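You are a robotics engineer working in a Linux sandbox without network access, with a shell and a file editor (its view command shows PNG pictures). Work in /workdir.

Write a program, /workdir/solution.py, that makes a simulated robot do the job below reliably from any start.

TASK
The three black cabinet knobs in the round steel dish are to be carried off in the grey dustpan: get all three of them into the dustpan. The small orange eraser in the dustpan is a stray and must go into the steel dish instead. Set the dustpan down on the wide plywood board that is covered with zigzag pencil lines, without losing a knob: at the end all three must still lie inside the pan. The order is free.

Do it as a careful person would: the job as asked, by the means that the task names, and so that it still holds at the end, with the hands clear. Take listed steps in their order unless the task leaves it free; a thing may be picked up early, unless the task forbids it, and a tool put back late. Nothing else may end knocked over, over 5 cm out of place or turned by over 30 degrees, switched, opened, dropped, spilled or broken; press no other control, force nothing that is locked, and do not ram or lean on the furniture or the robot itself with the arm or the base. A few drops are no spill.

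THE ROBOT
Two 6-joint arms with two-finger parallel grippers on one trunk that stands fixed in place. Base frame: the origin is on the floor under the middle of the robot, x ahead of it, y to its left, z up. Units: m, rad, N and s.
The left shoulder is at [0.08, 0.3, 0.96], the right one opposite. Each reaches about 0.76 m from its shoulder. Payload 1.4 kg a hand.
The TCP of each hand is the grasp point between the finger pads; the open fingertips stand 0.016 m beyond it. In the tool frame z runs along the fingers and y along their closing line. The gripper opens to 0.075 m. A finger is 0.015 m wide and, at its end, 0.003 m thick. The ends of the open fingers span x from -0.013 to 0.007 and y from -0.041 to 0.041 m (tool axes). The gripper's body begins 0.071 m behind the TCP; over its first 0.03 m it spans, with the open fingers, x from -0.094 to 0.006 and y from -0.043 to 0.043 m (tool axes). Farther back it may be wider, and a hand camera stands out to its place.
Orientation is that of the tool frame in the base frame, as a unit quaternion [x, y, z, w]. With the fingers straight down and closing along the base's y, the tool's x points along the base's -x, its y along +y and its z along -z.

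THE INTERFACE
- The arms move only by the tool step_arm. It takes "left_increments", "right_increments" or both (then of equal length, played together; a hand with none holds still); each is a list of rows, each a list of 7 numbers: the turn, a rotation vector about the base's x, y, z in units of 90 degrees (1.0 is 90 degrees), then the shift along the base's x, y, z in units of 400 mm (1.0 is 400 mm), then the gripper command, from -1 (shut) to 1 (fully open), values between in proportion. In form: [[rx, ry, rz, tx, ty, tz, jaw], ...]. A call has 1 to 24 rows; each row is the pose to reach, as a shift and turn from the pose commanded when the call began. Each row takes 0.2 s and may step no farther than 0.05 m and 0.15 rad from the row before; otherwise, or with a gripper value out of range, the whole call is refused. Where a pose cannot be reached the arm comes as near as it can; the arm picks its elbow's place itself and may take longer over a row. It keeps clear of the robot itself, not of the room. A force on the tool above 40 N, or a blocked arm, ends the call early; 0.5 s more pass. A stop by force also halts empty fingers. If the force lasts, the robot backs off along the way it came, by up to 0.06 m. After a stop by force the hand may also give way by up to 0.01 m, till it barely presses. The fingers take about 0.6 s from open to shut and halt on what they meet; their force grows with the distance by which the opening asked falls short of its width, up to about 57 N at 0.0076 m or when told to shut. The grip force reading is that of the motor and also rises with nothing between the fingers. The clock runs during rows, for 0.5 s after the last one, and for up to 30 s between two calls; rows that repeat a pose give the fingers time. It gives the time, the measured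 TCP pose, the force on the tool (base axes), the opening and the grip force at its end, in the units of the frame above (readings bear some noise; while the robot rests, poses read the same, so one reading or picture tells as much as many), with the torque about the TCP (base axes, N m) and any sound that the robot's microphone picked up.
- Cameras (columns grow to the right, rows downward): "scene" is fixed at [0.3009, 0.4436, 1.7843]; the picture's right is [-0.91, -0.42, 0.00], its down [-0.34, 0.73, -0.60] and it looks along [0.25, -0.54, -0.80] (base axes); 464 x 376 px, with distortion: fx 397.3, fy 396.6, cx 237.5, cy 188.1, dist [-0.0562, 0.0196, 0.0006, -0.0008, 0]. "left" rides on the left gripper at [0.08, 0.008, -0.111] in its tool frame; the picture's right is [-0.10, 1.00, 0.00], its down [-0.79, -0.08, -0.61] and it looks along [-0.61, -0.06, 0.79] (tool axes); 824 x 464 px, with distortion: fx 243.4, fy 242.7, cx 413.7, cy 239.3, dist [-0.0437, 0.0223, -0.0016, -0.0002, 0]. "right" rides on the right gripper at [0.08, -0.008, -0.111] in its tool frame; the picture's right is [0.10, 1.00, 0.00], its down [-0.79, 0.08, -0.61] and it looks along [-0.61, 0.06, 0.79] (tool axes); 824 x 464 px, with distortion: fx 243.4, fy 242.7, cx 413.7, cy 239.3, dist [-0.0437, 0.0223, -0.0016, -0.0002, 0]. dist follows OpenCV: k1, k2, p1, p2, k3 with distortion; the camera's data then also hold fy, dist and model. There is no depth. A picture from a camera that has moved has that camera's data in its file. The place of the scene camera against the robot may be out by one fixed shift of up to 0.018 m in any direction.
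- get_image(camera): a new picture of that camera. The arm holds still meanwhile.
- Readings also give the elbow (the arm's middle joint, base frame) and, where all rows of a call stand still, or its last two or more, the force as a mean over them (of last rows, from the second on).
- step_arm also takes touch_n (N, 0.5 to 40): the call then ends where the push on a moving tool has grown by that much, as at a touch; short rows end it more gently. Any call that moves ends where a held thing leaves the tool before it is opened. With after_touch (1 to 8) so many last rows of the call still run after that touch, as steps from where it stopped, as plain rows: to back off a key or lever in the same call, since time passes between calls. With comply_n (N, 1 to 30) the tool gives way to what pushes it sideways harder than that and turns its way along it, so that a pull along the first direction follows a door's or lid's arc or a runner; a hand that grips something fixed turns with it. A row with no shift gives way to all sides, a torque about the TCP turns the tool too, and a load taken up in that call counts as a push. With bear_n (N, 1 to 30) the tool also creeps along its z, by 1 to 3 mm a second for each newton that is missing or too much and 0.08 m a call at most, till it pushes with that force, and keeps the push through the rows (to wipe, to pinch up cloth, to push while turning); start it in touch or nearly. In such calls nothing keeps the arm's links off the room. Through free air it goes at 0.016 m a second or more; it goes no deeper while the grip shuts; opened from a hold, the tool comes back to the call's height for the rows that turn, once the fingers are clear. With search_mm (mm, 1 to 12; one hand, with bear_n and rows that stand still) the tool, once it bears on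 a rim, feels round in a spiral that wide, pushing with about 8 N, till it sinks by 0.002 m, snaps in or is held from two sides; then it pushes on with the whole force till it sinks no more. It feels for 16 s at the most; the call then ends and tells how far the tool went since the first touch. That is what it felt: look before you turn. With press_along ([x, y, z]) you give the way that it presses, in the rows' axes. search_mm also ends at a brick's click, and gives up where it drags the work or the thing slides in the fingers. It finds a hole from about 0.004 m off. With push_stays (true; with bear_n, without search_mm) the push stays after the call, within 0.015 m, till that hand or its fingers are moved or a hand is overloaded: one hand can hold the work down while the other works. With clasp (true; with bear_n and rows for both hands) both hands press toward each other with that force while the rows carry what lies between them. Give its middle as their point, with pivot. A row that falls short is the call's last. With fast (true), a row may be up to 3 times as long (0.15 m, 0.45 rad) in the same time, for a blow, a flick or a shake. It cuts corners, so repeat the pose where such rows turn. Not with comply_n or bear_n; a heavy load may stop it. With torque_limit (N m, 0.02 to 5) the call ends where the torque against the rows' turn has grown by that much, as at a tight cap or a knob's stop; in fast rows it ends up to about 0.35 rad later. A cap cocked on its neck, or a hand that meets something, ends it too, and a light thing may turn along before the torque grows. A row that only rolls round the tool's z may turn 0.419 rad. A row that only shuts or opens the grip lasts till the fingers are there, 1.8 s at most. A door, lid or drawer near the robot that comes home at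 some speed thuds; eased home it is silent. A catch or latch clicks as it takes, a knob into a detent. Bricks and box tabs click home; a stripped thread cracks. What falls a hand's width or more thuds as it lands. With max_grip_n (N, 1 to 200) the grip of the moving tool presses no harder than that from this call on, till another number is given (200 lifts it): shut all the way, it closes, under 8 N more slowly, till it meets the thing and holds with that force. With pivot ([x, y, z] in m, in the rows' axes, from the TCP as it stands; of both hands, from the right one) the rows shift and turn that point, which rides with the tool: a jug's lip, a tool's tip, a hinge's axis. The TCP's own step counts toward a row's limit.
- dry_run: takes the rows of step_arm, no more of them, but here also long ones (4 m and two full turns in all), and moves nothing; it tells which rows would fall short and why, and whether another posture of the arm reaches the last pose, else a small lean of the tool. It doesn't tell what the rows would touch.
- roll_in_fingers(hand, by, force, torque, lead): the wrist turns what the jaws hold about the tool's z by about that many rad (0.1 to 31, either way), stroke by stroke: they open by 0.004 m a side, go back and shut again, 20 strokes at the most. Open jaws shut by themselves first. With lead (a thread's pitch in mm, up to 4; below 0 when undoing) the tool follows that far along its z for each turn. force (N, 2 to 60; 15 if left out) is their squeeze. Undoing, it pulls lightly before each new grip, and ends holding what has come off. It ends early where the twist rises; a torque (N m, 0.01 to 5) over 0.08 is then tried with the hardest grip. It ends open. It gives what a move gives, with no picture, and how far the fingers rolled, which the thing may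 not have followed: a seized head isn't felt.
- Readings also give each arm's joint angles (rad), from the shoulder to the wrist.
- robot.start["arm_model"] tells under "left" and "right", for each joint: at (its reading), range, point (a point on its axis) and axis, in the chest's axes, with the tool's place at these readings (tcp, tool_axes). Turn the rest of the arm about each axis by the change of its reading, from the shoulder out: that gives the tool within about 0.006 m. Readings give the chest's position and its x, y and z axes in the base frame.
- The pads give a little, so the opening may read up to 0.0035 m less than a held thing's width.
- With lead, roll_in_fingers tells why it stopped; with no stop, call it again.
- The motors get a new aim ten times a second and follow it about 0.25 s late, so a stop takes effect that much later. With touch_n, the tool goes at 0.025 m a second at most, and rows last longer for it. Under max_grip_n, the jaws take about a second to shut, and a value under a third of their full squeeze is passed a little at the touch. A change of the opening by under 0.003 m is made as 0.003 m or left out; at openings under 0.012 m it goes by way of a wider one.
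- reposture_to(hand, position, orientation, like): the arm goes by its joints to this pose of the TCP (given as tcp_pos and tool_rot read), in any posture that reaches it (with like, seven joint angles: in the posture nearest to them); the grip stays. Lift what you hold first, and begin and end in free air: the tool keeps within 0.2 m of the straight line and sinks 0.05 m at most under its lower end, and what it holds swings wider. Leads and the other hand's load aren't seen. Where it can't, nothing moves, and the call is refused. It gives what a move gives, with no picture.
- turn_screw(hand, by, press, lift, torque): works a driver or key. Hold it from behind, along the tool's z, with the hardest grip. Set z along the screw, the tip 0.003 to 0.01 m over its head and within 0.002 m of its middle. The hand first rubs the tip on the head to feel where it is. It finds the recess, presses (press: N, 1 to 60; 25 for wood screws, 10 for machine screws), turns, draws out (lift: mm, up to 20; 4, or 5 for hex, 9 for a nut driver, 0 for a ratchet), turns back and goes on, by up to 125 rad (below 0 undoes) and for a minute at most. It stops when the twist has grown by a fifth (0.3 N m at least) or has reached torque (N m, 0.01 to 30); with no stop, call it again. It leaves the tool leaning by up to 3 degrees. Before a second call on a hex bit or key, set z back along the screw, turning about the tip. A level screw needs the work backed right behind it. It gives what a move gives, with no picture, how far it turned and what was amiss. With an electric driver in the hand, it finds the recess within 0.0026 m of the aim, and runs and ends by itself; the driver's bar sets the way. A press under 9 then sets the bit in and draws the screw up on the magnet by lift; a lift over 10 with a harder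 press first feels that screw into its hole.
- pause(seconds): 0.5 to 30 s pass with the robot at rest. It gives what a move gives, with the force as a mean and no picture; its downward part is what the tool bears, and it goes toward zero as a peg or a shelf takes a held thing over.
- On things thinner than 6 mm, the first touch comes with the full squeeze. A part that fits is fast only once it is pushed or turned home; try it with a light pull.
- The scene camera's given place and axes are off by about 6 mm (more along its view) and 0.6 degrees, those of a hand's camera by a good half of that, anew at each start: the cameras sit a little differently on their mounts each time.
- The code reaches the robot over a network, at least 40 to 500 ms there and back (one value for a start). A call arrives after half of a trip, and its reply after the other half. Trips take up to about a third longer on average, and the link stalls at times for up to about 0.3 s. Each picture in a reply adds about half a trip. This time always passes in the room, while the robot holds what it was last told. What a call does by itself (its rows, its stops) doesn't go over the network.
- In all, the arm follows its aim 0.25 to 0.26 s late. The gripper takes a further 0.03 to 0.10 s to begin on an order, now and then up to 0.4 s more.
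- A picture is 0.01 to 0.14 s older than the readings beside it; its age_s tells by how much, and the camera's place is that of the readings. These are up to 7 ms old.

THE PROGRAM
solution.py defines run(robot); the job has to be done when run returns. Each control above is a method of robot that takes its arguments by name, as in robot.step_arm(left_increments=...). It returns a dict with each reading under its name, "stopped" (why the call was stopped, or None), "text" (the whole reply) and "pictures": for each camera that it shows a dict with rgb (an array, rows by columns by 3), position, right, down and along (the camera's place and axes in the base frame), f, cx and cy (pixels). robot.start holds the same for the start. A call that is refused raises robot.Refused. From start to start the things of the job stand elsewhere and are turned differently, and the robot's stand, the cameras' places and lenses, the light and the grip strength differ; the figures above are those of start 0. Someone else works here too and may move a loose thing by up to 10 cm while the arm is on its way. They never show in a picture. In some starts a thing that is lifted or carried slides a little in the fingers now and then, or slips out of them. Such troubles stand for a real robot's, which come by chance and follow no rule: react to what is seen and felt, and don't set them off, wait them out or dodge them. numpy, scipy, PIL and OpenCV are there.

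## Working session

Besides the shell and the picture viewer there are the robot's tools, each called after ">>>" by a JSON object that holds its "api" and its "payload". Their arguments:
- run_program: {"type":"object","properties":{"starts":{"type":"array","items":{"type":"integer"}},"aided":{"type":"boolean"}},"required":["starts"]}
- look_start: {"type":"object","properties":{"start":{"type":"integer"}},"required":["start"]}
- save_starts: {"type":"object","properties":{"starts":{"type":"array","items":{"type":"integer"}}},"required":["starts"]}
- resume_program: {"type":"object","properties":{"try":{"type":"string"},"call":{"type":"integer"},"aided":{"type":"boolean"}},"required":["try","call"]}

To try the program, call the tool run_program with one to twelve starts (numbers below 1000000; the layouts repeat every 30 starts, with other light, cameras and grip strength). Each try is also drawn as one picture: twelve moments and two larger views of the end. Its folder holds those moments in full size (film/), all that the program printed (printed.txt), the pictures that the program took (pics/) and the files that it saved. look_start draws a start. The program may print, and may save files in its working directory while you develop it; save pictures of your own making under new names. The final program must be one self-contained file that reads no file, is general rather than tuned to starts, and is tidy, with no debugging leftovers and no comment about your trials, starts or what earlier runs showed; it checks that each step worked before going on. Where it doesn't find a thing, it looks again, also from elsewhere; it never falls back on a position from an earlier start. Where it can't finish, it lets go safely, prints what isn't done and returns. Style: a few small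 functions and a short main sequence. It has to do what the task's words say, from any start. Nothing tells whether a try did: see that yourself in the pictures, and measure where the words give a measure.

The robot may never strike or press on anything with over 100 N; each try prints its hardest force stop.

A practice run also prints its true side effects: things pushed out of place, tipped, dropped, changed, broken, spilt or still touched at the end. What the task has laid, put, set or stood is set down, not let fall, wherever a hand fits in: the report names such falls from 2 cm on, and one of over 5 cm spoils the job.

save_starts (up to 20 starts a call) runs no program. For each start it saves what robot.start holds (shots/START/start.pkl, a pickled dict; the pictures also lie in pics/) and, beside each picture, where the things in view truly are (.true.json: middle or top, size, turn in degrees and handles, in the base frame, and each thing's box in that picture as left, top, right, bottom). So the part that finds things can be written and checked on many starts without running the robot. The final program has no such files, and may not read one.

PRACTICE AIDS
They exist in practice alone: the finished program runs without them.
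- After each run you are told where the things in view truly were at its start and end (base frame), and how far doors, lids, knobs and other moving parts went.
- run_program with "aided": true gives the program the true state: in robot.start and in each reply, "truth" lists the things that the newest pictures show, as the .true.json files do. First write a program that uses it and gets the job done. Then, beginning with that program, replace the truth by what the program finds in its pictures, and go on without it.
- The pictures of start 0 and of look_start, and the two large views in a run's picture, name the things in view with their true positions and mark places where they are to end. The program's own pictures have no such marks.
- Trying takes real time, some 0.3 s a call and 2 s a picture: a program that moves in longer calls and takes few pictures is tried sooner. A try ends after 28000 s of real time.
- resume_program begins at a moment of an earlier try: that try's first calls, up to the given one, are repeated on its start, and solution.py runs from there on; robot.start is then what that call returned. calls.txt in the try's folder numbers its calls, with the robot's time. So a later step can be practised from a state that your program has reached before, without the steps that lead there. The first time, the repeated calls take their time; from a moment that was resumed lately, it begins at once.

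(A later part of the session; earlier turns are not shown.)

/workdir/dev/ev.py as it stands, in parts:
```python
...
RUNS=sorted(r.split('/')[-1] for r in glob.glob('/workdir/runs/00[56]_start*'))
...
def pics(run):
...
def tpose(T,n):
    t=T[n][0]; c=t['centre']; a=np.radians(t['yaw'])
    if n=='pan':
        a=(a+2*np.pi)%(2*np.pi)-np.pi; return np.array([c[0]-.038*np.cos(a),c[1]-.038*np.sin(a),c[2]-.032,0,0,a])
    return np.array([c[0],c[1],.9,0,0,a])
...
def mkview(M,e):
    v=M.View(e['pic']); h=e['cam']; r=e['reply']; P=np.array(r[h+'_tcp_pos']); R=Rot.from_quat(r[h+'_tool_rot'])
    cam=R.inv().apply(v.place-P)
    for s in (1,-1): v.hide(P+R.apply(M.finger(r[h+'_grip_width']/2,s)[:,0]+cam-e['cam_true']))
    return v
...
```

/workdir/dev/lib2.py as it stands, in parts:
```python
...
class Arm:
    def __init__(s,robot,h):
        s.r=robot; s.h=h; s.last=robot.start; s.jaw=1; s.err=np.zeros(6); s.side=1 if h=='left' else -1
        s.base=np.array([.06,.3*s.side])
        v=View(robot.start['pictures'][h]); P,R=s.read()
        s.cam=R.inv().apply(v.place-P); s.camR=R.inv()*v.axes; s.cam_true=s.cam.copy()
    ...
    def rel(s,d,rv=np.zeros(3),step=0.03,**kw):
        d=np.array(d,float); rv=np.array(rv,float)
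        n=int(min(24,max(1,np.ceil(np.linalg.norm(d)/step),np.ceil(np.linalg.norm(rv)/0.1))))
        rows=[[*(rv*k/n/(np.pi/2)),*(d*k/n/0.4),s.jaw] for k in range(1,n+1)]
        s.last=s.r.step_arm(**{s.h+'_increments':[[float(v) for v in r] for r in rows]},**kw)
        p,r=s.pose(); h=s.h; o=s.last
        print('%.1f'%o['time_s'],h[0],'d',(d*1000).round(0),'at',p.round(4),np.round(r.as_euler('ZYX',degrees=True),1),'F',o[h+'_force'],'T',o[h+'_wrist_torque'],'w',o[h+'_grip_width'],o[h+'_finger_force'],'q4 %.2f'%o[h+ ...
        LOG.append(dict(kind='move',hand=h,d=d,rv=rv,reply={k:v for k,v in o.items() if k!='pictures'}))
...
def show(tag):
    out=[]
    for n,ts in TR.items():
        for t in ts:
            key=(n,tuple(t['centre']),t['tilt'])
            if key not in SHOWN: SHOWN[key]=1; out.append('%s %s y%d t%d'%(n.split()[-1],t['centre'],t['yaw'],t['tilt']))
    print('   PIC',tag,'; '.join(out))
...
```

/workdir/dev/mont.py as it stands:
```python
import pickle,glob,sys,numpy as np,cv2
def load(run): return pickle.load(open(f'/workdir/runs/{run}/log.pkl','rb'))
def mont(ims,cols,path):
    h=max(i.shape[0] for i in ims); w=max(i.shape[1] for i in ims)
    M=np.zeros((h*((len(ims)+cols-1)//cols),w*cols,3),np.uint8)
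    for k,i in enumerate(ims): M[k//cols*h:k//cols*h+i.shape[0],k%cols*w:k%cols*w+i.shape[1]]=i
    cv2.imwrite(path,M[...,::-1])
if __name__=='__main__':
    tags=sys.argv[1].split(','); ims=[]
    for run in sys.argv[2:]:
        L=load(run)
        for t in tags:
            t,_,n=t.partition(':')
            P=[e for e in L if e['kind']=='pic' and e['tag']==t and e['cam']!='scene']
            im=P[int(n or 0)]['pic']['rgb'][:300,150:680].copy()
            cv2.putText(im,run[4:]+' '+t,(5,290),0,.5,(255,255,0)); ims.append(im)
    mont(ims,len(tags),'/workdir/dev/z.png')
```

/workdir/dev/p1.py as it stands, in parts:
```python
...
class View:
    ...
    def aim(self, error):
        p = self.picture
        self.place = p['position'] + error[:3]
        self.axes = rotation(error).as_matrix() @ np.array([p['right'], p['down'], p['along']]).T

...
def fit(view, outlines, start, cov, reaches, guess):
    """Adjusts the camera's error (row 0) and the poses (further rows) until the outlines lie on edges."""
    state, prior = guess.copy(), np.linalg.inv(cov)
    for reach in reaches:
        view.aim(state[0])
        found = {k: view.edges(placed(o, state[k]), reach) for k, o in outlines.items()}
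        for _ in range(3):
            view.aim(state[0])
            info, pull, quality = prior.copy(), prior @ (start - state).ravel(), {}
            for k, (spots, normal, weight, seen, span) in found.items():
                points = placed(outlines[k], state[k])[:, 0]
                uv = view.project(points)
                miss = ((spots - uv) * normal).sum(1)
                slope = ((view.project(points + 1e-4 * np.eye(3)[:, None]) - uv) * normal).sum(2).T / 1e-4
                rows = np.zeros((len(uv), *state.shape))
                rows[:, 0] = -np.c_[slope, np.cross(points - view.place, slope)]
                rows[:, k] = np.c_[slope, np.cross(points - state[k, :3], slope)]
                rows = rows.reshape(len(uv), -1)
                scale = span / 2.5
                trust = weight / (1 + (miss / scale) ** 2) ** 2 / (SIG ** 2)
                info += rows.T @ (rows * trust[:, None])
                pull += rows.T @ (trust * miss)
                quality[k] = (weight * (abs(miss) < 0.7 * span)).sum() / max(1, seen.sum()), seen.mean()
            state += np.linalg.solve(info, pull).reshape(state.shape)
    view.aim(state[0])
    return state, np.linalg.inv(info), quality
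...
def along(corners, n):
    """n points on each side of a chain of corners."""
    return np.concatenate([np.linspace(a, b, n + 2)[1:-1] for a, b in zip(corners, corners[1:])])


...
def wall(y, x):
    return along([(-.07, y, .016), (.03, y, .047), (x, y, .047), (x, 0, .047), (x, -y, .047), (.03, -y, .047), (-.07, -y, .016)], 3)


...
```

View /workdir/dev/z.png

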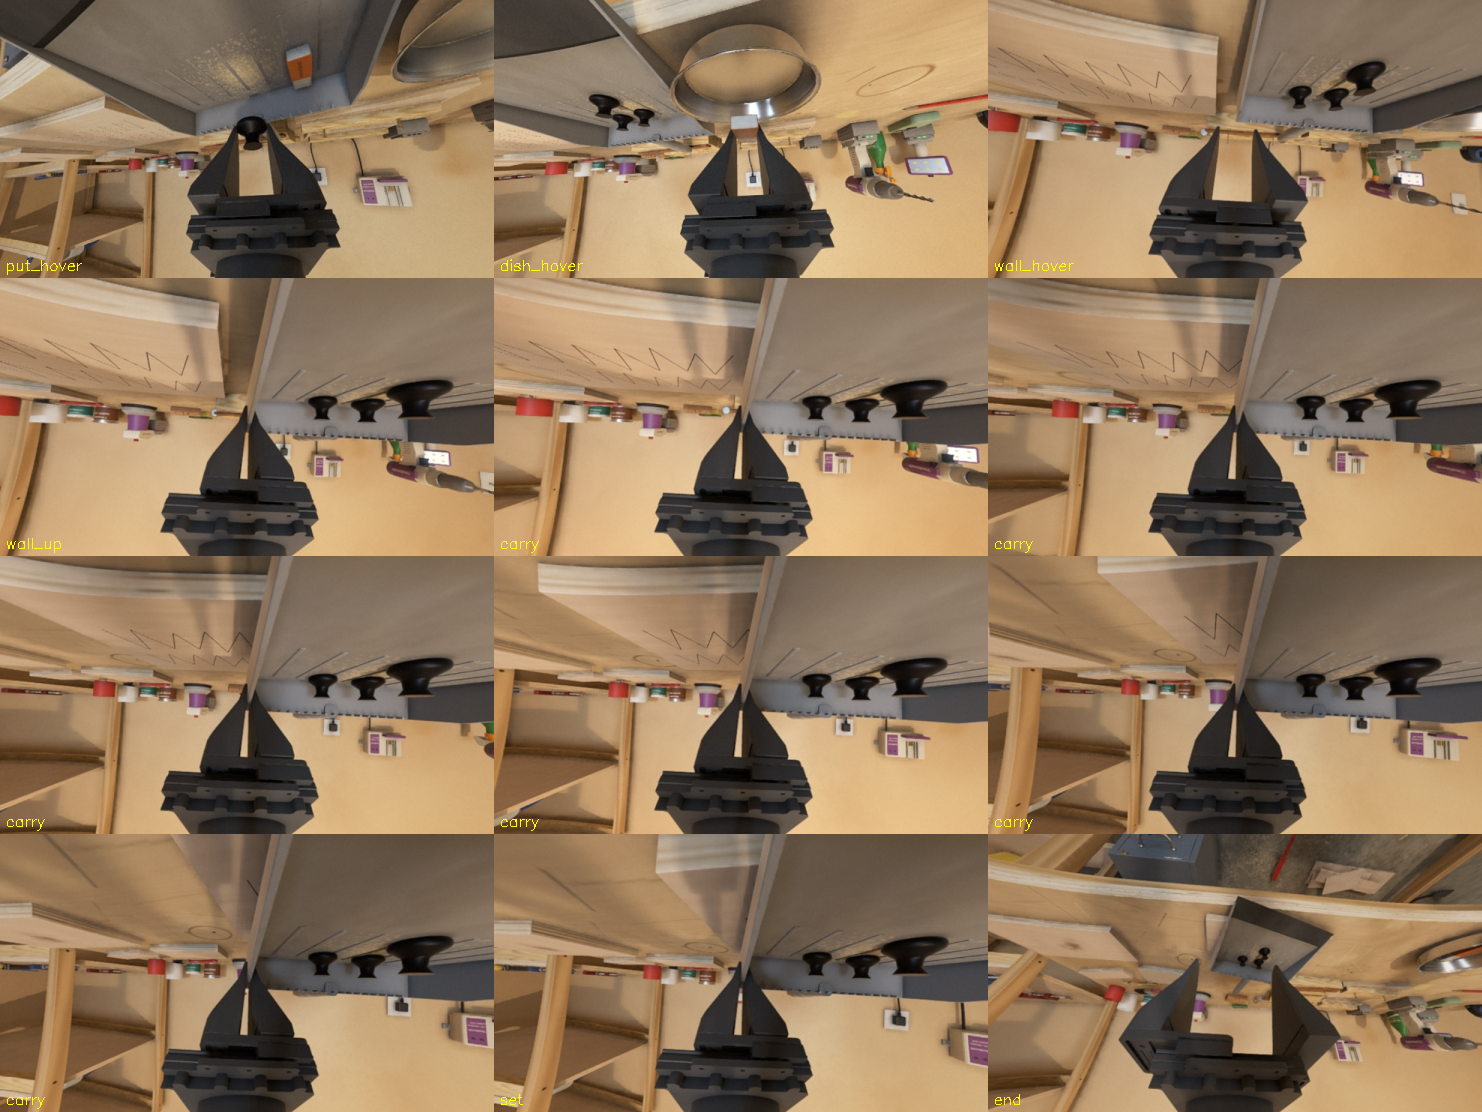

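```bash
cd /workdir
cat > dev/final.py <<'EOF'
"""Puts the knobs into the dustpan and the eraser into the dish, then sets the dustpan on the pencilled board.

The left arm sorts the small parts; the right arm carries the pan by its side wall. Each arm sees through its
own hand camera: fitting the outlines of pan, dish and board gives their poses and the arm's own error.
A pose is (x, y, z, turn about x, turn about y, yaw); a place is (x, y, z, yaw).
"""
from collections import namedtuple

import cv2
import numpy as np
from scipy.spatial.distance import cdist
from scipy.spatial.transform import Rotation as Rot

BENCH = 0.9
UP = np.array([0, 0, 1.0])
TIP = np.array([0, 0, 0.012])
OPEN = 0.075
REACH = 0.492
ROW = {'pan': 1, 'dish': 2, 'board': 3}
FLOOR = {'board': 0.018, 'dish': 0.014, 'pan': 0.0035}
HOME = {'knob': 'pan', 'eraser': 'dish'}
WALL_GRIP = np.array([0.02, -0.12, 0.028])
LOOKOUTS = {'left': [(.44, .22, 1.09, -.14), (.47, .1, 1.06, -.3), (.46, .33, 1.07, -.3), (.4, .2, 1.13, 0)],
            'right': [(.44, -.2, 1.09, .14), (.45, -.36, 1.09, 0), (.47, -.1, 1.06, .3), (.4, -.28, 1.13, -.15)]}
RANDOM = np.random.default_rng(0)

Part = namedtuple('Part', 'name place score')
Load = namedtuple('Load', 'name height tilt origin')


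class Unfinished(Exception):
    pass


# ---------------------------------------------------------------- shapes

def grid(*axes):
    return np.stack(np.meshgrid(*axes, indexing='ij'), -1).reshape(-1, len(axes))


def circle(radius, z, n):
    angles = np.arange(n) * 2 * np.pi / n
    return np.c_[radius * np.cos(angles), radius * np.sin(angles), np.full(n, z)]


def arc(radius, z):
    return circle(radius, z, 36)[np.arange(-7, 8)]


def box(x, y, z):
    return [(x, y, z), (-x, y, z), (-x, -y, z), (x, -y, z)]


def along(corners, n):
    """n points on each side of a chain of corners."""
    return np.concatenate([np.linspace(a, b, n + 2)[1:-1] for a, b in zip(corners, corners[1:])])


def rim(x, y, z, n):
    return along(box(x, y, z) + [(x, y, z)], n)


def pan_rim(x, y):
    half = [(-.07, y, .016), (.03, y, .047), (x, y, .047)]
    return along(half + [(x, 0, .047)] + [(a, -b, c) for a, b, c in half[::-1]], 3)


def mirrored(rows):
    return rows + [np.multiply(row, [1, -1, 1]) for row in rows]


def loop(points, facing=0):
    return [(a, b, facing * np.cross(np.subtract(b, a), UP)) for a, b in zip(points, np.roll(points, -1, 0))]


def wire(segments, gap=0.008):
    """An outline: rows of (point, direction, side from which it shows) along the segments."""
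    rows = []
    for a, b, side in segments:
        run = np.subtract(b, a)
        length = np.linalg.norm(run)
        n = max(1, round(length / gap))
        rows += [[a + run * (k + 0.5) / n, run / length, side] for k in range(n)]
    return np.array(rows, float)


def finger(opening, side):
    """The outline of one finger in the tool frame."""
    y = opening / 2
    outer = [(.005, y + .003, .011), (.005, y + .006, -.006), (.005, y + .0205, -.043)]
    inner = [(.003, y, .0163), (-.006, y, .0168), (-.028, y, -.013)]
    return wire([(*np.multiply(line[k:k + 2], [1, side, 1]), ANY) for line in (outer, inner) for k in (0, 1)], 0.003)


def fingers(opening):
    return np.concatenate([finger(opening, 1), finger(opening, -1)])


ANY = (0, 0, 0)
OUTLINES = {
    'pan': wire(mirrored([
        ((-.1335, 0, .001), (-.1335, .121, .001), ANY), ((-.094, 0, .0158), (-.094, .119, .0158), ANY),
        ((.083, 0, .0473), (.083, .121, .0473), ANY), ((.08, 0, .003), (.08, .119, .003), (-1, 0, 0)),
        ((-.0843, .121, .0119), (.03, .121, .0473), ANY), ((.03, .121, .0473), (.083, .121, .0473), ANY),
        ((0, .119, .003), (.08, .119, .003), (0, -1, -.15)), ((.08, .119, .003), (.08, .119, .047), (-.05, -1, 0))])),
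    'dish': wire(loop(circle(.0735, .041, 48))),
    'board': wire(loop(box(.15, .1, .018)) + loop(box(.15, .1, 0), 1), 0.012),
}
BODIES = {
    'pan': OUTLINES['pan'][:, 0],
    'dish': np.r_[circle(.072, .041, 72), circle(.066, .028, 72), circle(.06, .016, 72)],
    'board': OUTLINES['board'][:, 0],
    'knob': np.r_[circle(.0155, .006, 20), circle(.009, .024, 10)],
    'eraser': rim(.035, .011, .01, 10),
}
# A cue is (map, points, other points, step): the map is higher by about that step at the first points.
CUES = {
    'pan': [('pale', pan_rim(.065, .105), pan_rim(.11, .138), .3),
            ('dark', along([(-.112, -.12, .008), (-.112, .12, .008)], 8),
             along([(-.07, -.12, .003), (-.07, .12, .003)], 8), .3)],
    'dish': [('pale', arc(.069, .028), arc(.095, .041), .2), ('pale', arc(.069, .028), arc(.05, .014), .2),
             ('lined', circle(.072, .041, 24), circle(.09, .041, 24), .04)],
    'board': [('pale', rim(.138, .088, .018, 7), rim(.17, .12, .009, 7), .08),
              ('lined', grid(np.linspace(-.11, .11, 9), [-.035, .035], [.018]),
               grid(np.linspace(-.11, .11, 9), [-.082, .082], [.018]), .015)],
    'knob': [('dark', *np.array(mirrored([
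        ((-.015, .003, .006), (-.0215, .005, .001)), ((-.012, .009, .006), (-.0165, .0135, .002)),
        ((-.007, .012, .006), (-.009, .018, .004)), ((-.003, .0125, .006), (-.003, .019, .006)),
        ((-.003, .005, .025), (-.003, .012, .025)), ((.002, .002, .025), (.009, .004, .027))])).swapaxes(0, 1), .9)],
    'eraser': [('orange', rim(.016, .008, .01, 4), rim(.029, .018, .009, 4), .35)],
}
YAWS = {'pan': np.arange(-.75, .8, .15), 'dish': [0], 'board': np.arange(0, np.pi, .13),
        'knob': [0], 'eraser': np.arange(-1.55, 1.55, .1)}


def rotation(pose):
    return Rot.from_rotvec([pose[3], pose[4], 0]) * Rot.from_rotvec([0, 0, pose[5]])


def at(pose, points):
    return pose[:3] + rotation(pose).apply(points)


def local(pose, points):
    return (points[..., :3] - pose[:3]) @ rotation(pose).as_matrix()


def placed(outline, pose):
    world = outline @ rotation(pose).as_matrix().T
    world[:, 0] += pose[:3]
    return world


def spread(points, places):
    """The points of a shape at each of many places."""
    c, s = np.cos(places[:, 3:]), np.sin(places[:, 3:])
    x, y, z = points.T
    return np.stack([c * x - s * y, s * x + c * y, z + 0 * c], -1) + places[:, None, :3]


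# ---------------------------------------------------------------- seeing

def sample(image, uv):
    flat = uv.reshape(-1, uv.shape[-2], 2).astype(np.float32)
    chunks = [cv2.remap(image, flat[k:k + 30000], None, cv2.INTER_LINEAR, borderMode=cv2.BORDER_REPLICATE)
              for k in range(0, len(flat), 30000)]
    return np.concatenate(chunks).reshape(uv.shape[:-1] + image.shape[2:])


class View:
    """A hand camera's picture, with a camera pose that can be corrected."""

    def __init__(self, picture):
        self.picture = picture
        self.log = np.log(cv2.GaussianBlur(picture['rgb'].astype(np.float32), (0, 0), 0.7) + 15)
        self.clear = np.zeros(self.log.shape[:2], np.float32)
        self.clear[3:290, 3:-3] = 1
        red, green, blue = np.moveaxis(self.log, 2, 0)
        grey = self.log.mean(2)
        lines = np.minimum(cv2.morphologyEx(grey, cv2.MORPH_BLACKHAT, np.ones((5, 5))), 0.15)
        self.maps = {'dark': -grey, 'pale': cv2.GaussianBlur(blue - red, (0, 0), 1.2),
                     'lined': cv2.GaussianBlur(lines, (0, 0), 2), 'orange': np.minimum(red - green, green - blue)}
        self.aim(np.zeros(6))

    def aim(self, error):
        p = self.picture
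        self.eye = p['position'] + error[:3]
        self.axes = rotation(error).as_matrix() @ np.array([p['right'], p['down'], p['along']]).T

    def project(self, points):
        p = self.picture
        c = (points - self.eye) @ self.axes
        depth = np.maximum(c[..., 2], 1e-4)
        x, y = c[..., 0] / depth, c[..., 1] / depth
        k1, k2, p1, p2, k3 = p['dist']
        r = np.minimum(x * x + y * y, 5)
        gain = 1 + r * (k1 + r * (k2 + r * k3))
        return np.stack([p['f'] * (x * gain + 2 * p1 * x * y + p2 * (r + 2 * x * x)) + p['cx'],
                         p['fy'] * (y * gain + 2 * p2 * x * y + p1 * (r + 2 * y * y)) + p['cy']], -1)

    def hide(self, points):
        hull = cv2.convexHull(np.clip(self.project(points), -2000, 2000).astype(np.int32))
        cv2.fillConvexPoly(self.clear, hull, 0)
        cv2.polylines(self.clear, [hull], True, 0, 6)

    def trace(self, outline):
        """The pixels of a placed outline, its normals there, and which of its points can be seen."""
        points = outline[:, 0]
        uv = self.project(points)
        run = self.project(points + 1e-3 * outline[:, 1]) - uv
        normal = run[:, ::-1] * [1, -1] / (np.linalg.norm(run, axis=1, keepdims=True) + 1e-9)
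        facing = ((self.eye - points) * outline[:, 2]).sum(1) >= 0
        return uv, normal, facing & (sample(self.clear, uv) > 0.9)

    def contrast(self, uv, across, ahead):
        jump = sum(sample(self.log, uv + across + k * ahead) - sample(self.log, uv - across + k * ahead)
                   for k in (-1.5, 0, 1.5)) / 3
        return jump.mean(2) ** 2 + (2.5 * (jump[..., 0] - jump[..., 2])) ** 2

    def edges(self, outline, reach):
        """For each point of a placed outline the best edge within reach, with a weight."""
        uv, normal, seen = self.trace(outline)
        span = np.maximum(2, reach * self.picture['f'] / np.linalg.norm(outline[:, 0] - self.eye, axis=1))
        steps = np.linspace(-1, 1, 2 * int(np.median(span) * 2) + 1)
        across, ahead = normal[:, None], normal[:, None, ::-1] * [1, -1]
        tried = uv[:, None] + (span[:, None] * steps)[..., None] * across
        sharp, rough = self.contrast(tried, across, ahead), self.contrast(tried, ahead, across)
        weight = np.maximum(sharp - rough, 0) / (sharp + 0.05 ** 2) * (sample(self.clear, tried) > 0.9)
        best = np.arange(len(uv)), (sharp ** 0.15 * weight * (1 - 0.4 * steps ** 2)).argmax(1)
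        return tried[best], normal, seen * weight[best], seen, span

    def likeness(self, name, places):
        """How well a thing at each of many places agrees with its cues, up to 1."""
        total = 0
        for kind, these, those, step in CUES[name]:
            image = np.where(self.clear > 0, self.maps[kind], np.nan)
            high, low = (sample(image, self.project(spread(points, places))) for points in (these, those))
            total += np.nan_to_num(np.clip((high - low) / step, -0.5, 1)).mean(1)
        return total / len(CUES[name])


def fit(view, outlines, prior, cov, reaches, guess):
    """Adjusts the camera's error (row 0) and the poses (further rows) until the outlines lie on edges.

    Returns the new rows, their covariance and, for each outline, the share of it that found an edge.
    """
    state, stiffness = guess.copy(), np.linalg.inv(cov)
    for reach in reaches:
        view.aim(state[0])
        found = {k: view.edges(placed(outline, state[k]), reach) for k, outline in outlines.items()}
        for _ in range(3):
            view.aim(state[0])
            info, pull, quality = stiffness.copy(), stiffness @ (prior - state).ravel(), {}
            for k, (edge, normal, weight, seen, span) in found.items():
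                points = at(state[k], outlines[k][:, 0])
                uv = view.project(points)
                miss = ((edge - uv) * normal).sum(1)
                slope = ((view.project(points + 1e-4 * np.eye(3)[:, None]) - uv) * normal).sum(2).T / 1e-4
                rows = np.zeros((len(uv), *state.shape))
                rows[:, 0] = -np.c_[slope, np.cross(points - view.eye, slope)]
                rows[:, k] = np.c_[slope, np.cross(points - state[k, :3], slope)]
                rows = rows.reshape(len(uv), -1)
                trust = weight / (1 + (2.5 * miss / span) ** 2) ** 2 / 4
                info += rows.T @ (rows * trust[:, None])
                pull += rows.T @ (trust * miss)
                quality[k] = (weight * (abs(miss) < 0.7 * span)).sum() / max(1, seen.sum())
            state += np.linalg.solve(info, pull).reshape(state.shape)
    view.aim(state[0])
    return state, np.linalg.inv(info), quality


def peaks(places, scores, count, turn=0.0):
    """The indices of the best places that lie well apart."""
    best, scores = [], scores.copy()
    for _ in range(count):
        best.append(scores.argmax())
        gap = (places - places[best[-1]]) * [1, 1, 0, turn]
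        scores[np.linalg.norm(gap, axis=1) < 0.024] = -9
    return best


class Tracker:
    """A Kalman filter over one hand camera's error and the poses of pan, dish and board."""

    def __init__(self):
        self.state = np.zeros((4, 6))
        self.cov = np.diag(np.tile([.006, .006, .006, .05, .05, .05], 4) ** 2)
        self.known, self.seen = set(), set()
        self.eye = None
        self.pan_lifted = self.pan_held = False

    def __getitem__(self, name):
        return self.state[ROW[name]]

    def loosened(self, name, pose, shift):
        """State and covariance with one thing started afresh near a pose."""
        state, cov, rows = self.state.copy(), self.cov.copy(), slice(6 * ROW[name], 6 * ROW[name] + 6)
        height, tilt = (.012, .04) if name == 'pan' and self.pan_lifted else (1e-4, 1e-4)
        state[ROW[name]], cov[rows], cov[:, rows] = pose, 0, 0
        cov[rows, rows] = np.diag(np.square([shift, shift, height, tilt, tilt, 6 * shift]))
        return state, cov

    def in_sight(self, view, name, pose):
        """The points of a thing's outline that the picture should show."""
        outline = placed(OUTLINES[name], pose)
        seen = view.trace(outline)[2]
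        if name == 'board' and 'pan' in self.known:
            rays = view.eye + np.linspace(0.1, 1, 19)[:, None, None] * (outline[:, 0] - view.eye)
            seen &= ~(abs(local(self['pan'], rays) - [-.025, 0, .022]) < [.112, .126, .028]).all(2).any(0)
        return OUTLINES[name][seen]

    def drift(self, view):
        travel = 0 if self.eye is None else np.linalg.norm(view.picture['position'] - self.eye)
        self.eye = view.picture['position']
        noise = [.001 + .018 * travel] * 3 + [.005 + .07 * travel] * 3 + [.001, .001, 0, 0, 0, .004] * 3
        self.cov += np.diag(np.square(noise))
        view.aim(self.state[0])

    def follow(self, view):
        """Takes in a new picture; afterwards `seen` names the things that are still where they were."""
        self.drift(view)
        names = sorted(self.known - ({'pan'} if self.pan_held else set()))
        outlines = {ROW[name]: self.in_sight(view, name, self[name]) for name in names}
        outlines = {k: outline for k, outline in outlines.items() if len(outline) >= 14}
        draws = RANDOM.multivariate_normal(self.state.ravel(), self.cov, 11).reshape(-1, 4, 6)
        while outlines:
            fits = [fit(view, outlines, self.state, self.cov, [.01, .006, .004, .002, .002], guess)
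                    for guess in [self.state, *draws]]
            state, cov, quality = max(fits, key=lambda f: sum(f[2][k] * len(outlines[k]) for k in outlines))
            worst = min(quality, key=quality.get)
            if quality[worst] > 0.68:
                self.state, self.cov = state, cov
                break
            del outlines[worst]
        self.seen = {name for name in names if ROW[name] in outlines}
        view.aim(self.state[0])

    def candidates(self, view, name):
        """Rough (camera error, pose) pairs for a thing from all over the bench."""
        places = grid(np.arange(.42, .84, .012), view.eye[1] + np.arange(-.42, .42, .012), [BENCH], YAWS[name])
        tilts = [0] if self.known else [-.07, 0, .07]
        for error in self.state[0] + grid([0], [0], [0], tilts, tilts, [0]):
            view.aim(error)
            for k in peaks(places, view.likeness(name, places), 8 if self.known else 2, 0.1):
                for jitter in range(3 if name == 'board' else 1):
                    x, y, z, yaw = places[k] + RANDOM.normal(0, [.006, .006, 0, .05]) * jitter
                    yield error, np.array([x, y, z, 0, 0, yaw])

    def search(self, view, name):
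        """Looks for a thing anew and takes the best fit if it is a good one."""
        best, row = None, ROW[name]
        for error, pose in self.candidates(view, name):
            state, cov = self.loosened(name, pose, 0.05)
            view.aim(error)
            outline = self.in_sight(view, name, pose)
            if len(outline) < 0.25 * len(OUTLINES[name]):
                continue
            state, cov, quality = fit(view, {row: outline}, state, cov, [.02, .015, .01, .006, .004, .002, .002],
                                      np.r_[[error], state[1:]])
            likeness = view.likeness(name, state[None, row, [0, 1, 2, 5]])[0]
            if quality[row] > 0.78 and likeness > 0.3 and (best is None or quality[row] + likeness / 2 > best[0]):
                best = quality[row] + likeness / 2, state, cov
        if best:
            self.state, self.cov = best[1:]
            self.known.add(name)
            self.seen.add(name)
        view.aim(self.state[0])

    def holds(self, name, points):
        """Whether points lie over the floor of pan or dish, or over the board."""
        x, y, _ = local(self[name], points).T
        inside = {'pan': (abs(x + .005) < .085) & (abs(y) < .119), 'dish': np.hypot(x, y) < .07,
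                  'board': (abs(x) < .15) & (abs(y) < .1)}
        return inside[name] & (name in self.known)

    def ground(self, places):
        height = np.full(len(places), BENCH)
        for name, floor in FLOOR.items():
            height[self.holds(name, places)] = self[name][2] + floor
        return height

    def spot(self, view, name, centre, reach, step):
        """The likeliest places of a knob or the eraser within reach of a centre."""
        steps = np.arange(-reach, reach + step / 2, step)
        places = grid(centre[0] + steps, centre[1] + steps, [BENCH], YAWS[name])
        places[:, 2] = self.ground(places)
        if name == 'knob':
            places[:, 3] = np.arctan2(places[:, 1] - view.eye[1], places[:, 0] - view.eye[0])
        scores = view.likeness(name, places)
        parts = []
        for k in peaks(places, scores, 5):
            weight = (scores - scores[k] + 0.08).clip(0, 0.08) * (abs(places - places[k]) < [.012, .012, 1, .6]).all(1)
            parts.append(Part(name, np.average(places, 0, weight + 1e-12), scores[k]))
        return parts

    def refind(self, view, part):
        """A part's exact place, or None if it is no longer about where it was."""
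        new = self.spot(view, part.name, part.place, 0.016, 0.001 if part.name == 'knob' else 0.002)[0]
        return new if new.score > 0.55 and np.hypot(*(new.place - part.place)[:2]) < 0.013 else None

    def parts(self, view, name):
        """All knobs, or erasers, that the picture shows; outside pan and dish they must be more distinct."""
        rough = self.spot(view, name, (0.62, view.eye[1]), 0.3, 0.003 if name == 'knob' else 0.008)
        found = [self.refind(view, part) for part in rough if part.score > 0.45]
        return [part for part in found if part and
                (part.score > 0.72 or self.holds('pan', part.place) or self.holds('dish', part.place))]


# ---------------------------------------------------------------- moving

def turned(yaw, tilt):
    """The tool's orientation with the fingers down, leaning forward by tilt in the direction yaw."""
    return Rot.from_euler('ZY', [yaw, np.pi - tilt])


def yaw_and_tilt(turn):
    x, y, z = turn.apply(UP)
    return np.arctan2(y, x), np.arccos(-z)


class Arm:
    """One arm, steered by where its fingertips truly are."""

    def __init__(self, robot, hand):
        self.robot, self.hand, self.reply = robot, hand, robot.start
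        self.shoulder = np.array([0.06, 0.3 if hand == 'left' else -0.3])
        self.tracker = Tracker()
        self.opening, self.load = OPEN, None
        tcp, turn = self.reading()
        self.camera = turn.inv().apply(robot.start['pictures'][hand]['position'] - tcp)
        self.finger_shift = np.zeros(3)

    @property
    def width(self):
        return self.reply[self.hand + '_grip_width']

    def reading(self):
        return np.array(self.reply[self.hand + '_tcp_pos']), Rot.from_quat(self.reply[self.hand + '_tool_rot'])

    def pose(self):
        (tcp, read), error = self.reading(), self.tracker.state[0]
        turn = rotation(error) * read
        return tcp + read.apply(self.camera) + error[:3] + turn.apply(TIP + self.finger_shift - self.camera), turn

    def reading_for(self, tip, turn):
        error = self.tracker.state[0]
        read = rotation(error).inv() * turn
        return tip - turn.apply(TIP + self.finger_shift - self.camera) - error[:3] - read.apply(self.camera), read

    def heading(self, point):
        return np.arctan2(*(point[:2] - self.shoulder)[::-1])

    def stretch(self, tip, turn):
        """The distance from shoulder to wrist at a pose."""
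        tcp, read = self.reading_for(tip, turn)
        wrist, axis = tcp - read.apply([.0438, 0, .1664]), read.apply(UP)
        out = wrist[:2] - self.shoulder
        link = np.array([axis[:2] @ out / np.linalg.norm(out), axis[2]])
        return np.linalg.norm([np.linalg.norm(out) - .02, wrist[2] - .96] - .074 * link / np.linalg.norm(link))

    def lean(self, stops, least, most=0.77, reach=REACH):
        """The orientation for the first (tip, yaw), tilted just enough to reach them all."""
        for tilt in np.linspace(least, max(least, most), 16):
            if all(self.stretch(tip, turned(yaw, tilt)) < reach for tip, yaw in stops):
                break
        return turned(stops[0][1], tilt)

    def step(self, shift, spin, row=0.03, **options):
        """Sends one call; False if it was stopped."""
        n = int(np.clip(np.ceil(max(np.linalg.norm(shift) / row, np.linalg.norm(spin) / 0.1)), 1, 24))
        last = np.r_[spin / (np.pi / 2), shift / 0.4]
        rows = [np.r_[last * k / n, 2 * self.opening / OPEN - 1].tolist() for k in range(1, n + 1)]
        self.reply = self.robot.step_arm(**{self.hand + '_increments': rows}, **options)
        return not self.reply['stopped']

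    def move(self, tip, turn, row=0.03):
        (tcp, read), (now, facing) = self.reading_for(np.array(tip), turn), self.reading()
        return self.step(tcp - now, (read * facing.inv()).as_rotvec(), row)

    def travel(self, tip, turn, row=0.03):
        """A move that keeps any small surplus of height, since the arm sags after a downward correction."""
        surplus = self.pose()[0][2] - tip[2]
        return self.move(tip + UP * (surplus if 0 < surplus < 0.03 else 0), turn, row)

    def rise(self, height, turn=None, row=0.02):
        tip, now = self.pose()
        tip[2], (yaw, tilt) = height, yaw_and_tilt(now)
        turn = self.lean([(tip, yaw)], tilt, 0.9, REACH + 0.005) if turn is None else turn
        for _ in range(5):
            if self.pose()[0][2] > height - 0.005 or not self.move(tip, turn, row):
                break

    def lower(self, tip, turn, beyond=0.0, give=0.012):
        """Goes down in ever shorter steps until the tip is there or borne; returns how far above it ended."""
        allowed, lost = 0.045, 0
        for _ in range(25):
            gap = self.pose()[0][2] - tip[2]
            down = np.clip(0.65 * gap, 0.004, 0.03)
            if gap < 0.0015 - beyond or lost > allowed or not self.move(tip + UP * (gap - down), turn, 0.012):
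                break
            sunk = gap + tip[2] - self.pose()[0][2]
            allowed, lost = (give, 0) if sunk > 0.3 * down else (allowed, lost + down - sunk)
        return self.pose()[0][2] - tip[2]

    def grip(self, opening, force=200):
        self.opening = opening
        self.step(np.zeros(3), np.zeros(3), max_grip_n=force)
        return self.width

    def holding(self):
        if self.load and self.width < (0.001 if self.load.name == 'pan' else 0.006):
            print('The', self.load.name, 'slipped out of the fingers.')
            self.load = None
        return self.load is not None

    def release(self):
        self.grip(min(OPEN, max(0.034, self.width + 0.015)))
        self.load = None

    def go_to_lookout(self, number):
        x, y, z, yaw = LOOKOUTS[self.hand][number]
        self.rise(self.clearance())
        self.opening = 0 if self.holding() else OPEN
        self.move((x, y, z), turned(yaw, 0.42))

    def clearance(self):
        """A height at which the hand and its load pass over the rims of pan and dish."""
        return max(BENCH, self.tracker['pan'][2]) + 0.072

    def picture(self):
        return View(self.robot.get_image(camera=self.hand)['pictures'][self.hand])

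    def look(self):
        view, (tcp, read) = self.picture(), self.reading()
        for side in (1, -1):
            view.hide(tcp + read.apply(finger(self.width, side)[:, 0] + self.finger_shift))
        if self.load and self.load.name != 'pan':
            view.hide(tcp + read.apply(TIP + self.finger_shift + grid([-.026, .026], [-.018, .018], [-.02, .024])))
        self.tracker.follow(view)
        return view

    def start(self):
        """Lifts the hand over the bench and measures where the camera sees its fingers."""
        tip, turn = self.pose()
        self.move((min(tip[0], 0.38), tip[1], BENCH + 0.085), turn)
        self.go_to_lookout(0)
        tcp, read = self.reading()
        prior = np.array([np.zeros(6), [*tcp, 0, 0, 0]])
        cov = np.diag(np.square([1e-5] * 6 + [.004] * 3 + [1e-5] * 3))
        outline = fingers(self.width) @ read.as_matrix().T
        state, _, quality = fit(self.picture(), {1: outline}, prior, cov, [.008, .005, .003, .002, .001], prior)
        if quality[1] > 0.6:
            self.finger_shift = read.inv().apply(state[1, :3] - tcp)


# ---------------------------------------------------------------- the job

def merged(parts, counts):
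    """The best sightings, one for each thing and no more of a kind than there are."""
    kept = []
    for part in sorted(parts, key=lambda part: -part.score):
        same = [other for other in kept if other.name == part.name]
        if len(same) < counts[part.name] and all(np.hypot(*(part.place - o.place)[:2]) > 0.022 for o in same):
            kept.append(part)
    return kept


def survey(arm, things, counts):
    """Looks from one lookout after another until the things and the counted parts are found."""
    tracker, parts, found = arm.tracker, [], set()
    counts = {name: count - (arm.holding() and arm.load.name == name) for name, count in counts.items()}
    for number in range(len(LOOKOUTS[arm.hand])):
        arm.go_to_lookout(number)
        view = arm.look()
        for name in things:
            if name not in tracker.seen:
                tracker.search(view, name)
        found |= tracker.seen
        if found >= set(things):
            parts = merged(parts + [part for name in counts for part in tracker.parts(view, name)], counts)
            if len(parts) == sum(counts.values()):
                break
    if not found >= set(things):
        raise Unfinished('cannot find the ' + ' and the '.join(set(things) - found))
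    return parts


def approach(arm, target, update):
    """Comes near a (tip, turn) in two stages and updates it from a picture at each; None if that fails."""
    for up, back in ((0.062, 0.025), (0.03, 0.008)):
        tip, turn = target
        yaw = yaw_and_tilt(turn)[0]
        stop = tip + [-back * np.cos(yaw), -back * np.sin(yaw), up]
        arrived = (arm.travel if up > 0.05 else arm.move)(stop, turn, 0.02 if arm.load else 0.03)
        target = update(arm.look()) if arrived else None
        if target is None:
            break
    return target


def obstacles(tracker, parts):
    return np.concatenate([at(tracker[name], BODIES[name]) for name in tracker.known] +
                          [spread(BODIES[part.name], part.place[None])[0] for part in parts])


def grasp(arm, part, slant):
    """The (tip, turn) that takes a part, with the fingers turned by slant from the plain way."""
    tip, yaw = part.place[:3] + 0.007 * UP, arm.heading(part.place)
    if part.name == 'eraser':
        yaw += (part.place[3] - yaw + np.pi / 2) % np.pi - np.pi / 2
    return tip, arm.lean([(tip + 0.02 * UP, yaw + slant)], 0.5)


def opening_for(part, slant):
    return 0.044 if part.name == 'knob' else 0.038 + 0.03 * abs(slant)


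def best_slant(arm, part, others, spice):
    """The slant that leaves the fingers room and stays in reach; spice varies it after a miss."""
    cloud = obstacles(arm.tracker, others)

    def merit(slant):
        tip, turn = grasp(arm, part, slant)
        room = cdist(tip + turn.apply(fingers(opening_for(part, slant))[:, 0] - TIP), cloud).min()
        awkward = abs(slant) * (0.002 if part.name == 'knob' else 0.008) + max(0, arm.stretch(tip, turn) - REACH) / 2
        return min(room, 0.008) - awkward + spice * RANDOM.random()

    return max(np.linspace(-1, 1, 13) * (1 if part.name == 'knob' else 0.6), key=merit)


def pick(arm, part, others, spice):
    """Takes a knob or the eraser and lifts it; the arm's load tells whether that worked."""
    slant = best_slant(arm, part, others, spice)
    arm.opening = opening_for(part, slant)

    def update(view):
        new = arm.tracker.refind(view, part)
        return new and grasp(arm, new, slant)

    target = approach(arm, grasp(arm, part, slant), update)
    if target and arm.lower(*target) < 0.008:
        if 0.008 < arm.grip(0, 30) < 0.036:
            tip, turn = arm.pose()
            arm.load = Load(part.name, tip[2] - part.place[2], yaw_and_tilt(turn)[1], (tip, turn))
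        else:
            arm.grip(opening_for(part, slant))
    arm.rise(arm.clearance())


def free_spot(arm, home, others):
    """A point on the floor of pan or dish, in its own frame, that is clear of other parts and easy to reach."""
    spots = (grid(np.arange(-.04, .041, .01), np.arange(-.07, .071, .01), [FLOOR[home]]) if home == 'pan'
             else grid([0], [0, -.025, .025], [FLOOR[home]]))
    cloud = np.concatenate([[(9, 9, 9)]] + [spread(BODIES[part.name], part.place[None])[0] for part in others])

    def merit(spot):
        point = at(arm.tracker[home], spot)
        strain = max(0, arm.stretch(point + 0.03 * UP, turned(arm.heading(point), 0.66)) - REACH)
        return min(cdist([point[:2]], cloud[:, :2]).min(), 0.037) - strain + 0.05 * spot[0] - 0.03 * abs(spot[1])

    return max(spots, key=merit)


def put(arm, others):
    """Sets the load down in pan or dish; it stays in the hand if its place is not as expected."""
    load, home = arm.load, HOME[arm.load.name]
    spot = free_spot(arm, home, others)

    def aim():
        tip = at(arm.tracker[home], spot) + load.height * UP
        return tip, arm.lean([(tip + 0.02 * UP, arm.heading(tip))], load.tilt)

    target = approach(arm, aim(), lambda view: aim() if arm.holding() and home in arm.tracker.seen else None)
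    if target and arm.lower(*target, beyond=0.005) < 0.012:
        arm.release()


def sort_parts(arm, things, counts):
    """Brings every part within reach to where it belongs; returns those last seen there."""
    misses = 0
    for _ in range(14):
        parts = survey(arm, things, counts)
        settled = [part for part in parts if arm.tracker.holds(HOME[part.name], part.place)]
        if not arm.holding():
            astray = [part for part in parts if not arm.tracker.holds(HOME[part.name], part.place)
                      and arm.stretch(*grasp(arm, part, 0)) < REACH + 0.025]
            if not astray:
                return settled
            part = min(astray, key=lambda part: (part.name != 'knob', part.place[0] + 0.1 * misses * RANDOM.random()))
            parts = [other for other in parts if other is not part]
            pick(arm, part, parts, 0.002 * min(misses, 3))
        misses = 0 if arm.holding() else misses + 1
        if arm.holding():
            put(arm, parts)
    raise Unfinished('the small parts are not all in their places')


def pan_goal(tracker):
    """The pan's pose on the board, turned a little so that the gripped wall comes nearer to the arm."""
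    return np.array([*tracker['board'][:3] + [-0.02, 0, FLOOR['board']], 0, 0, -0.3])


def take_pan(arm):
    """Pinches the pan's right wall; the arm's load tells whether that worked."""
    tracker = arm.tracker

    def aim():
        stops = [(at(pose, WALL_GRIP) * [1, 1, 0] + (BENCH + 0.08) * UP, pose[5])
                 for pose in (tracker['pan'], pan_goal(tracker))]
        return at(tracker['pan'], WALL_GRIP), arm.lean(stops, 0.52, 0.9, REACH + 0.008)

    arm.opening = 0.034
    target = approach(arm, aim(), lambda view: aim() if 'pan' in tracker.seen else None)
    if target and arm.lower(*target) < 0.008:
        if 0.001 < arm.grip(0) < 0.008:
            arm.load = Load('pan', WALL_GRIP[2], yaw_and_tilt(target[1])[1], arm.pose())
        else:
            arm.release()


def carry_pan(arm):
    """Carries the held pan low and level to the board and lowers it until the board bears it."""
    tracker, (tip, turn) = arm.tracker, arm.pose()
    start = tracker['pan'] * [1, 1, 1, 0, 0, 1]
    held_at, level = local(tracker['pan'], tip), Rot.from_rotvec([0.035, -0.017, 0])
    held_turn = rotation(tracker['pan']).inv() * turn
    tracker.pan_lifted = tracker.pan_held = True
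    for share in np.linspace(0, 1, 7):
        way = pan_goal(tracker) - start
        pose = start + way * [share ** 3 if way[0] > 0 else share, share, 0, 0, 0, share]
        pose[2] = BENCH + 0.044
        if share == 0:
            arm.rise(at(pose, held_at)[2], rotation(pose) * level * held_turn, 0.008)
        elif not arm.travel(at(pose, held_at), rotation(pose) * level * held_turn, 0.012):
            break
        tracker['pan'][:] = pose
        if not arm.holding():
            break
        arm.look()
    pose[2] = pan_goal(tracker)[2]
    if arm.holding():
        pose[2] += arm.lower(at(pose, held_at), rotation(pose) * held_turn, beyond=0.03, give=0.022)
    arm.release()
    tracker.pan_held = False
    tracker.state, tracker.cov = tracker.loosened('pan', pose, 0.008)


def pan_on_board(tracker):
    gap = tracker['pan'] - pan_goal(tracker)
    return np.hypot(*gap[:2]) < 0.04 and abs(gap[2]) < 0.009 and np.hypot(*gap[3:5]) < 0.05


def deliver_pan(arm):
    """Carries the pan until it is seen to lie flat on the board; returns the knobs seen in it."""
    for _ in range(6):
        survey(arm, ['pan', 'board'], {})
        take_pan(arm)
        if arm.holding():
            carry_pan(arm)
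            knobs = sort_parts(arm, ['pan'], {'knob': 3})
            if pan_on_board(arm.tracker):
                return knobs
    raise Unfinished('the dustpan does not lie on the board')


def let_go(arm):
    """Puts back whatever the hand still holds and lifts the hand clear."""
    if arm.holding():
        tip, turn = arm.load.origin
        arm.travel(np.r_[tip[:2], arm.clearance()], turn, 0.012)
        arm.lower(tip, turn, beyond=0.005)
        arm.release()
    if arm.pose()[0][2] < BENCH + 0.15:
        arm.go_to_lookout(0)


def run(robot):
    left, right = Arm(robot, 'left'), Arm(robot, 'right')
    try:
        left.start()
        right.start()
        parts = sort_parts(left, ['pan', 'dish'], {'knob': 3, 'eraser': 1})
        left.move((0.42, 0.36, 1.09), turned(0, 0.42))
        knobs = deliver_pan(right)
        if not any(part.name == 'eraser' for part in parts):
            print('Not done: the eraser was not seen in the dish.')
        if len(knobs) < 3:
            print(f'Not done: only {len(knobs)} of the 3 knobs were seen in the dustpan.')
    except (Unfinished, robot.Refused) as reason:
        print('Not done:', reason)
        let_go(left)
        let_go(right)
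EOF
cat > dev/t11.py <<'EOF'
# replay logged pictures through the tracker
from ev import *
import final as M, time
from multiprocessing import Pool
cv2.setNumThreads(1); np.set_printoptions(suppress=True,linewidth=190)
GT=pickle.load(open('gt.pkl','rb'))
class Fake:
    def __init__(s,run):
        s.start=pickle.load(open('/workdir/shots/%s/start.pkl'%run.split('start')[1],'rb'))
    def get_image(s,camera): return {'pictures':{camera:s.pic}}
def one(run):
    P=list(pics(run)); G={g[0]:g[3] for g in GT[run]}; r=Fake(run); A={h:M.Arm(r,h) for h in ('left','right')}; out=[]; Q={}
    of=M.fit
    def spy(*a):
        res=of(*a); Q.setdefault('all',[]).append((res[2],{k:len(v) for k,v in a[1].items()})); return res
    M.fit=spy
    for i,e in enumerate(P):
        a=A[e['cam']]; a.reply=e['reply']; r.pic=e['pic']; tr=a.tracker; tag=e['tag']; T=e['T']
        if tag in ('wall_shut','wall_up','carry','set','end'): continue
        if tag in('knob_at','knob_up','put_at','eraser_at','eraser_up','dish_at'): continue
        if not tr.known:
            tcp,read=a.reading(); prior=np.array([np.zeros(6),[*tcp,0,0,0]]); cov=np.diag(np.square([1e-5]*6+[.004]*3+[1e-5]*3))
            s,_,q=of(a.picture(),{1:M.fingers(a.width)@read.as_matrix().T},prior,cov,[.008,.005,.003,.002,.001],prior)
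            a.finger_shift=read.inv().apply(s[1,:3]-tcp); out.append(('finger',q[1],*((a.finger_shift-(a.camera-e['cam_true']))*1000),run,i))
        a.load=M.Load('knob',0,0,0) if tag in('put_hover','dish_hover') else None
        Q.clear(); t=time.time(); v=a.look(); best={}
        for q,n in Q.get('all',[]):
            for k in q: best[k]=max(best.get(k,0),q[k])
        N=Q['all'][0][1] if Q else {}
        seen0=set(tr.seen)
        if tag=='over':
            for n in ('pan','dish' if e['cam']=='left' else 'board'):
                if n not in tr.seen: tr.search(v,n)
        dt=time.time()-t
        for n in tr.known|({'pan'}):
            k=M.ROW[n]
            if i in G:
                tp=tpose(T,n); tipE=a.pose()[0]; rel=M.local(tr[n]*[1,1,1,1,1,n=='pan'],tipE); e0=tr.state[0].copy(); tr.state[0]=G[i]; relT=M.local(tp*[1,1,1,1,1,n=='pan'],a.pose()[0]); tr.state[0]=e0
                out.append((tag+e['cam'][0]+' '+n,n in tr.seen,best.get(k,np.nan),N.get(k,0),*((rel-relT)*1000),dt,run,i))
        if tag=='over' and e['cam']=='left':
            ps=M.merged(tr.parts(v,'knob')+tr.parts(v,'eraser'),{'knob':9,'eraser':9}); K=np.array([t['centre'] for t in T['knob']])
            off=tr['pan'][:2]-tpose(T,'pan')[:2]
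            out.append(('parts',sum(p.name=='knob' for p in ps),sum(p.name=='eraser' for p in ps),min(p.score for p in ps),max(np.hypot(*(K[:,:2]+off-p.place[:2]).T).min() for p in ps if p.name=='knob')*1000,run,i))
    M.fit=of
    return out
if __name__=='__main__':
    with Pool(2) as p: R=sum(p.map(one,RUNS),[])
    pickle.dump(R,open('t11.pkl','wb'))
    for name in sorted({r[0] for r in R}):
        A=np.array([r[1:-2] for r in R if r[0]==name],float)
        print(name,len(A),'min',np.nanmin(A,0).round(2),'med',np.nanmedian(A,0).round(2),'max',np.nanmax(A,0).round(2))
EOF
cd dev && export OMP_NUM_THREADS=1 OPENBLAS_NUM_THREADS=1 && time python t11.py
```

```text
dish_hoverl dish 11 min [ 1.    0.88 39.   -1.15 -0.89 -5.91  0.16] med [ 1.    0.94 40.    2.17  0.96 -1.52  0.18] max [ 1.    0.96 40.    6.43  3.46  0.98  0.24]
dish_hoverl pan 11 min [  1.     0.77 104.    -2.83  -8.9   -5.88   0.16] med [  1.     0.87 121.     0.75  -2.3   -1.46   0.18] max [  1.     0.9  134.     4.29  -1.23   1.     0.24]
eraser_hoverl dish 11 min [ 1.    0.95 31.   -6.17  2.66 -3.28  0.17] med [ 1.    0.96 35.   -1.19  3.23 -0.94  0.18] max [ 1.    0.97 38.    1.09  7.55  0.44  0.2 ]
eraser_hoverl pan 11 min [  1.     0.69 120.    -5.29 -12.18  -3.27   0.17] med [  1.     0.88 123.    -1.37   0.26  -0.94   0.18] max [  1.     0.92 127.     4.94   0.61   0.47   0.2 ]
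eraser_nearl dish 11 min [ 1.    0.81 28.   -5.8   2.37 -3.5   0.17] med [ 1.    0.96 29.    0.23  3.41 -0.8   0.18] max [ 1.    0.97 31.    1.51  6.8   0.33  0.31]
eraser_nearl pan 11 min [  0.     0.66 106.    -4.9   -9.32  -3.5    0.17] med [  1.     0.88 113.    -0.95   0.23  -0.79   0.18] max [  1.     0.9  117.     7.95   0.86   0.37   0.31]
finger 22 min [ 0.95 -3.51 -5.92 -5.77] med [ 0.97  0.87  0.31 -1.42] max [0.98 6.48 5.87 4.58]
knob_hoverl dish 37 min [ 1.    0.84 36.   -7.69 -3.1  -5.97  0.16] med [ 1.    0.93 40.    0.4   1.88 -0.11  0.18] max [ 1.    0.96 48.    2.68  6.72  3.94  0.22]
knob_hoverl pan 37 min [  1.     0.74 103.    -7.71 -18.94  -5.94   0.16] med [  1.     0.9  128.    -0.82  -0.51  -0.09   0.18] max [  1.     0.93 152.     1.45   1.05   3.95   0.22]
knob_nearl dish 34 min [ 1.    0.81 34.   -3.25 -5.09 -6.72  0.16] med [ 1.    0.93 38.    0.49  1.02  0.36  0.17] max [ 1.    0.96 44.    3.52  5.52  5.38  0.34]
knob_nearl pan 34 min [  1.     0.73  68.    -6.04 -18.09  -6.68   0.16] med [ 1.    0.86 96.   -0.89 -1.56  0.35  0.17] max [  1.     0.95 110.     1.73   1.34   5.39   0.34]
overl dish 55 min [ 1.    0.63  0.   -5.43 -6.27 -4.33  0.17] med [ 1.    0.91 48.   -0.72  2.86 -1.28  0.19] max [ 1.    0.94 48.    3.03  9.23  2.73  1.77]
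overl pan 55 min [  1.     0.65   0.    -6.02 -20.01  -4.29   0.17] med [  1.     0.91 172.    -0.74  -1.23  -1.27   0.19] max [  1.     0.93 180.     2.19   0.24   2.74   1.77]
overr board 22 min [ 1.    0.86  0.   -9.52 -8.35 -3.4   0.19] med [ 1.    0.93 44.5   1.45  0.94 -0.41  1.08] max [  1.     0.96 126.     6.32   7.48   0.64   2.18]
overr pan 22 min [ 1.    0.63  0.   -0.57 -2.53 -3.39  0.19] med [ 1.    0.92 78.5   0.41  0.1  -0.41  1.08] max [  1.     0.94 180.     3.12   1.71   0.64   2.18]
parts 55 min [3.   1.   0.62 1.01] med [3.   1.   0.98 2.61] max [ 3.    1.    1.   22.08]
put_hoverl dish 33 min [  0.     0.42   0.   -16.1  -43.28  -4.86   0.11] med [ 0.    0.96  0.   -1.05  1.98 -0.23  0.13] max [ 1.    0.97 21.    3.92 20.91  8.57  0.3 ]
put_hoverl pan 33 min [  0.     0.6   88.    -3.86 -30.46  -4.87   0.11] med [  1.     0.88 116.    -0.13  -0.56  -0.23   0.13] max [  1.     0.93 132.     9.78  18.93   8.57   0.3 ]
wall_hoverr board 11 min [ 0.    0.72 51.   -6.31 -2.93 -1.76  0.17] med [ 1.    0.85 62.   -0.55 -1.35 -0.28  0.2 ] max [ 1.    0.96 87.    3.8  10.27  4.2   0.3 ]
wall_hoverr pan 11 min [  0.     0.68 108.    -6.01  -0.24  -1.76   0.17] med [  1.     0.88 115.     0.71   0.13  -0.28   0.2 ] max [  1.     0.92 121.     3.89  10.84   4.21   0.3 ]
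wall_nearr board 11 min [ 0.    0.82 46.   -5.48 -2.82 -1.55  0.17] med [ 1.    0.88 61.    0.66 -1.13 -0.73  0.19] max [ 1.    0.93 78.    6.03  1.87 -0.42  0.3 ]
wall_nearr pan 11 min [  1.     0.84 108.    -1.6   -0.2   -1.55   0.17] med [  1.     0.88 110.     1.71   0.16  -0.73   0.19] max [  1.     0.92 117.     4.37   1.1   -0.43   0.3 ]
real	1m6.862s
user	1m44.068s
sys	0m14.404s
```

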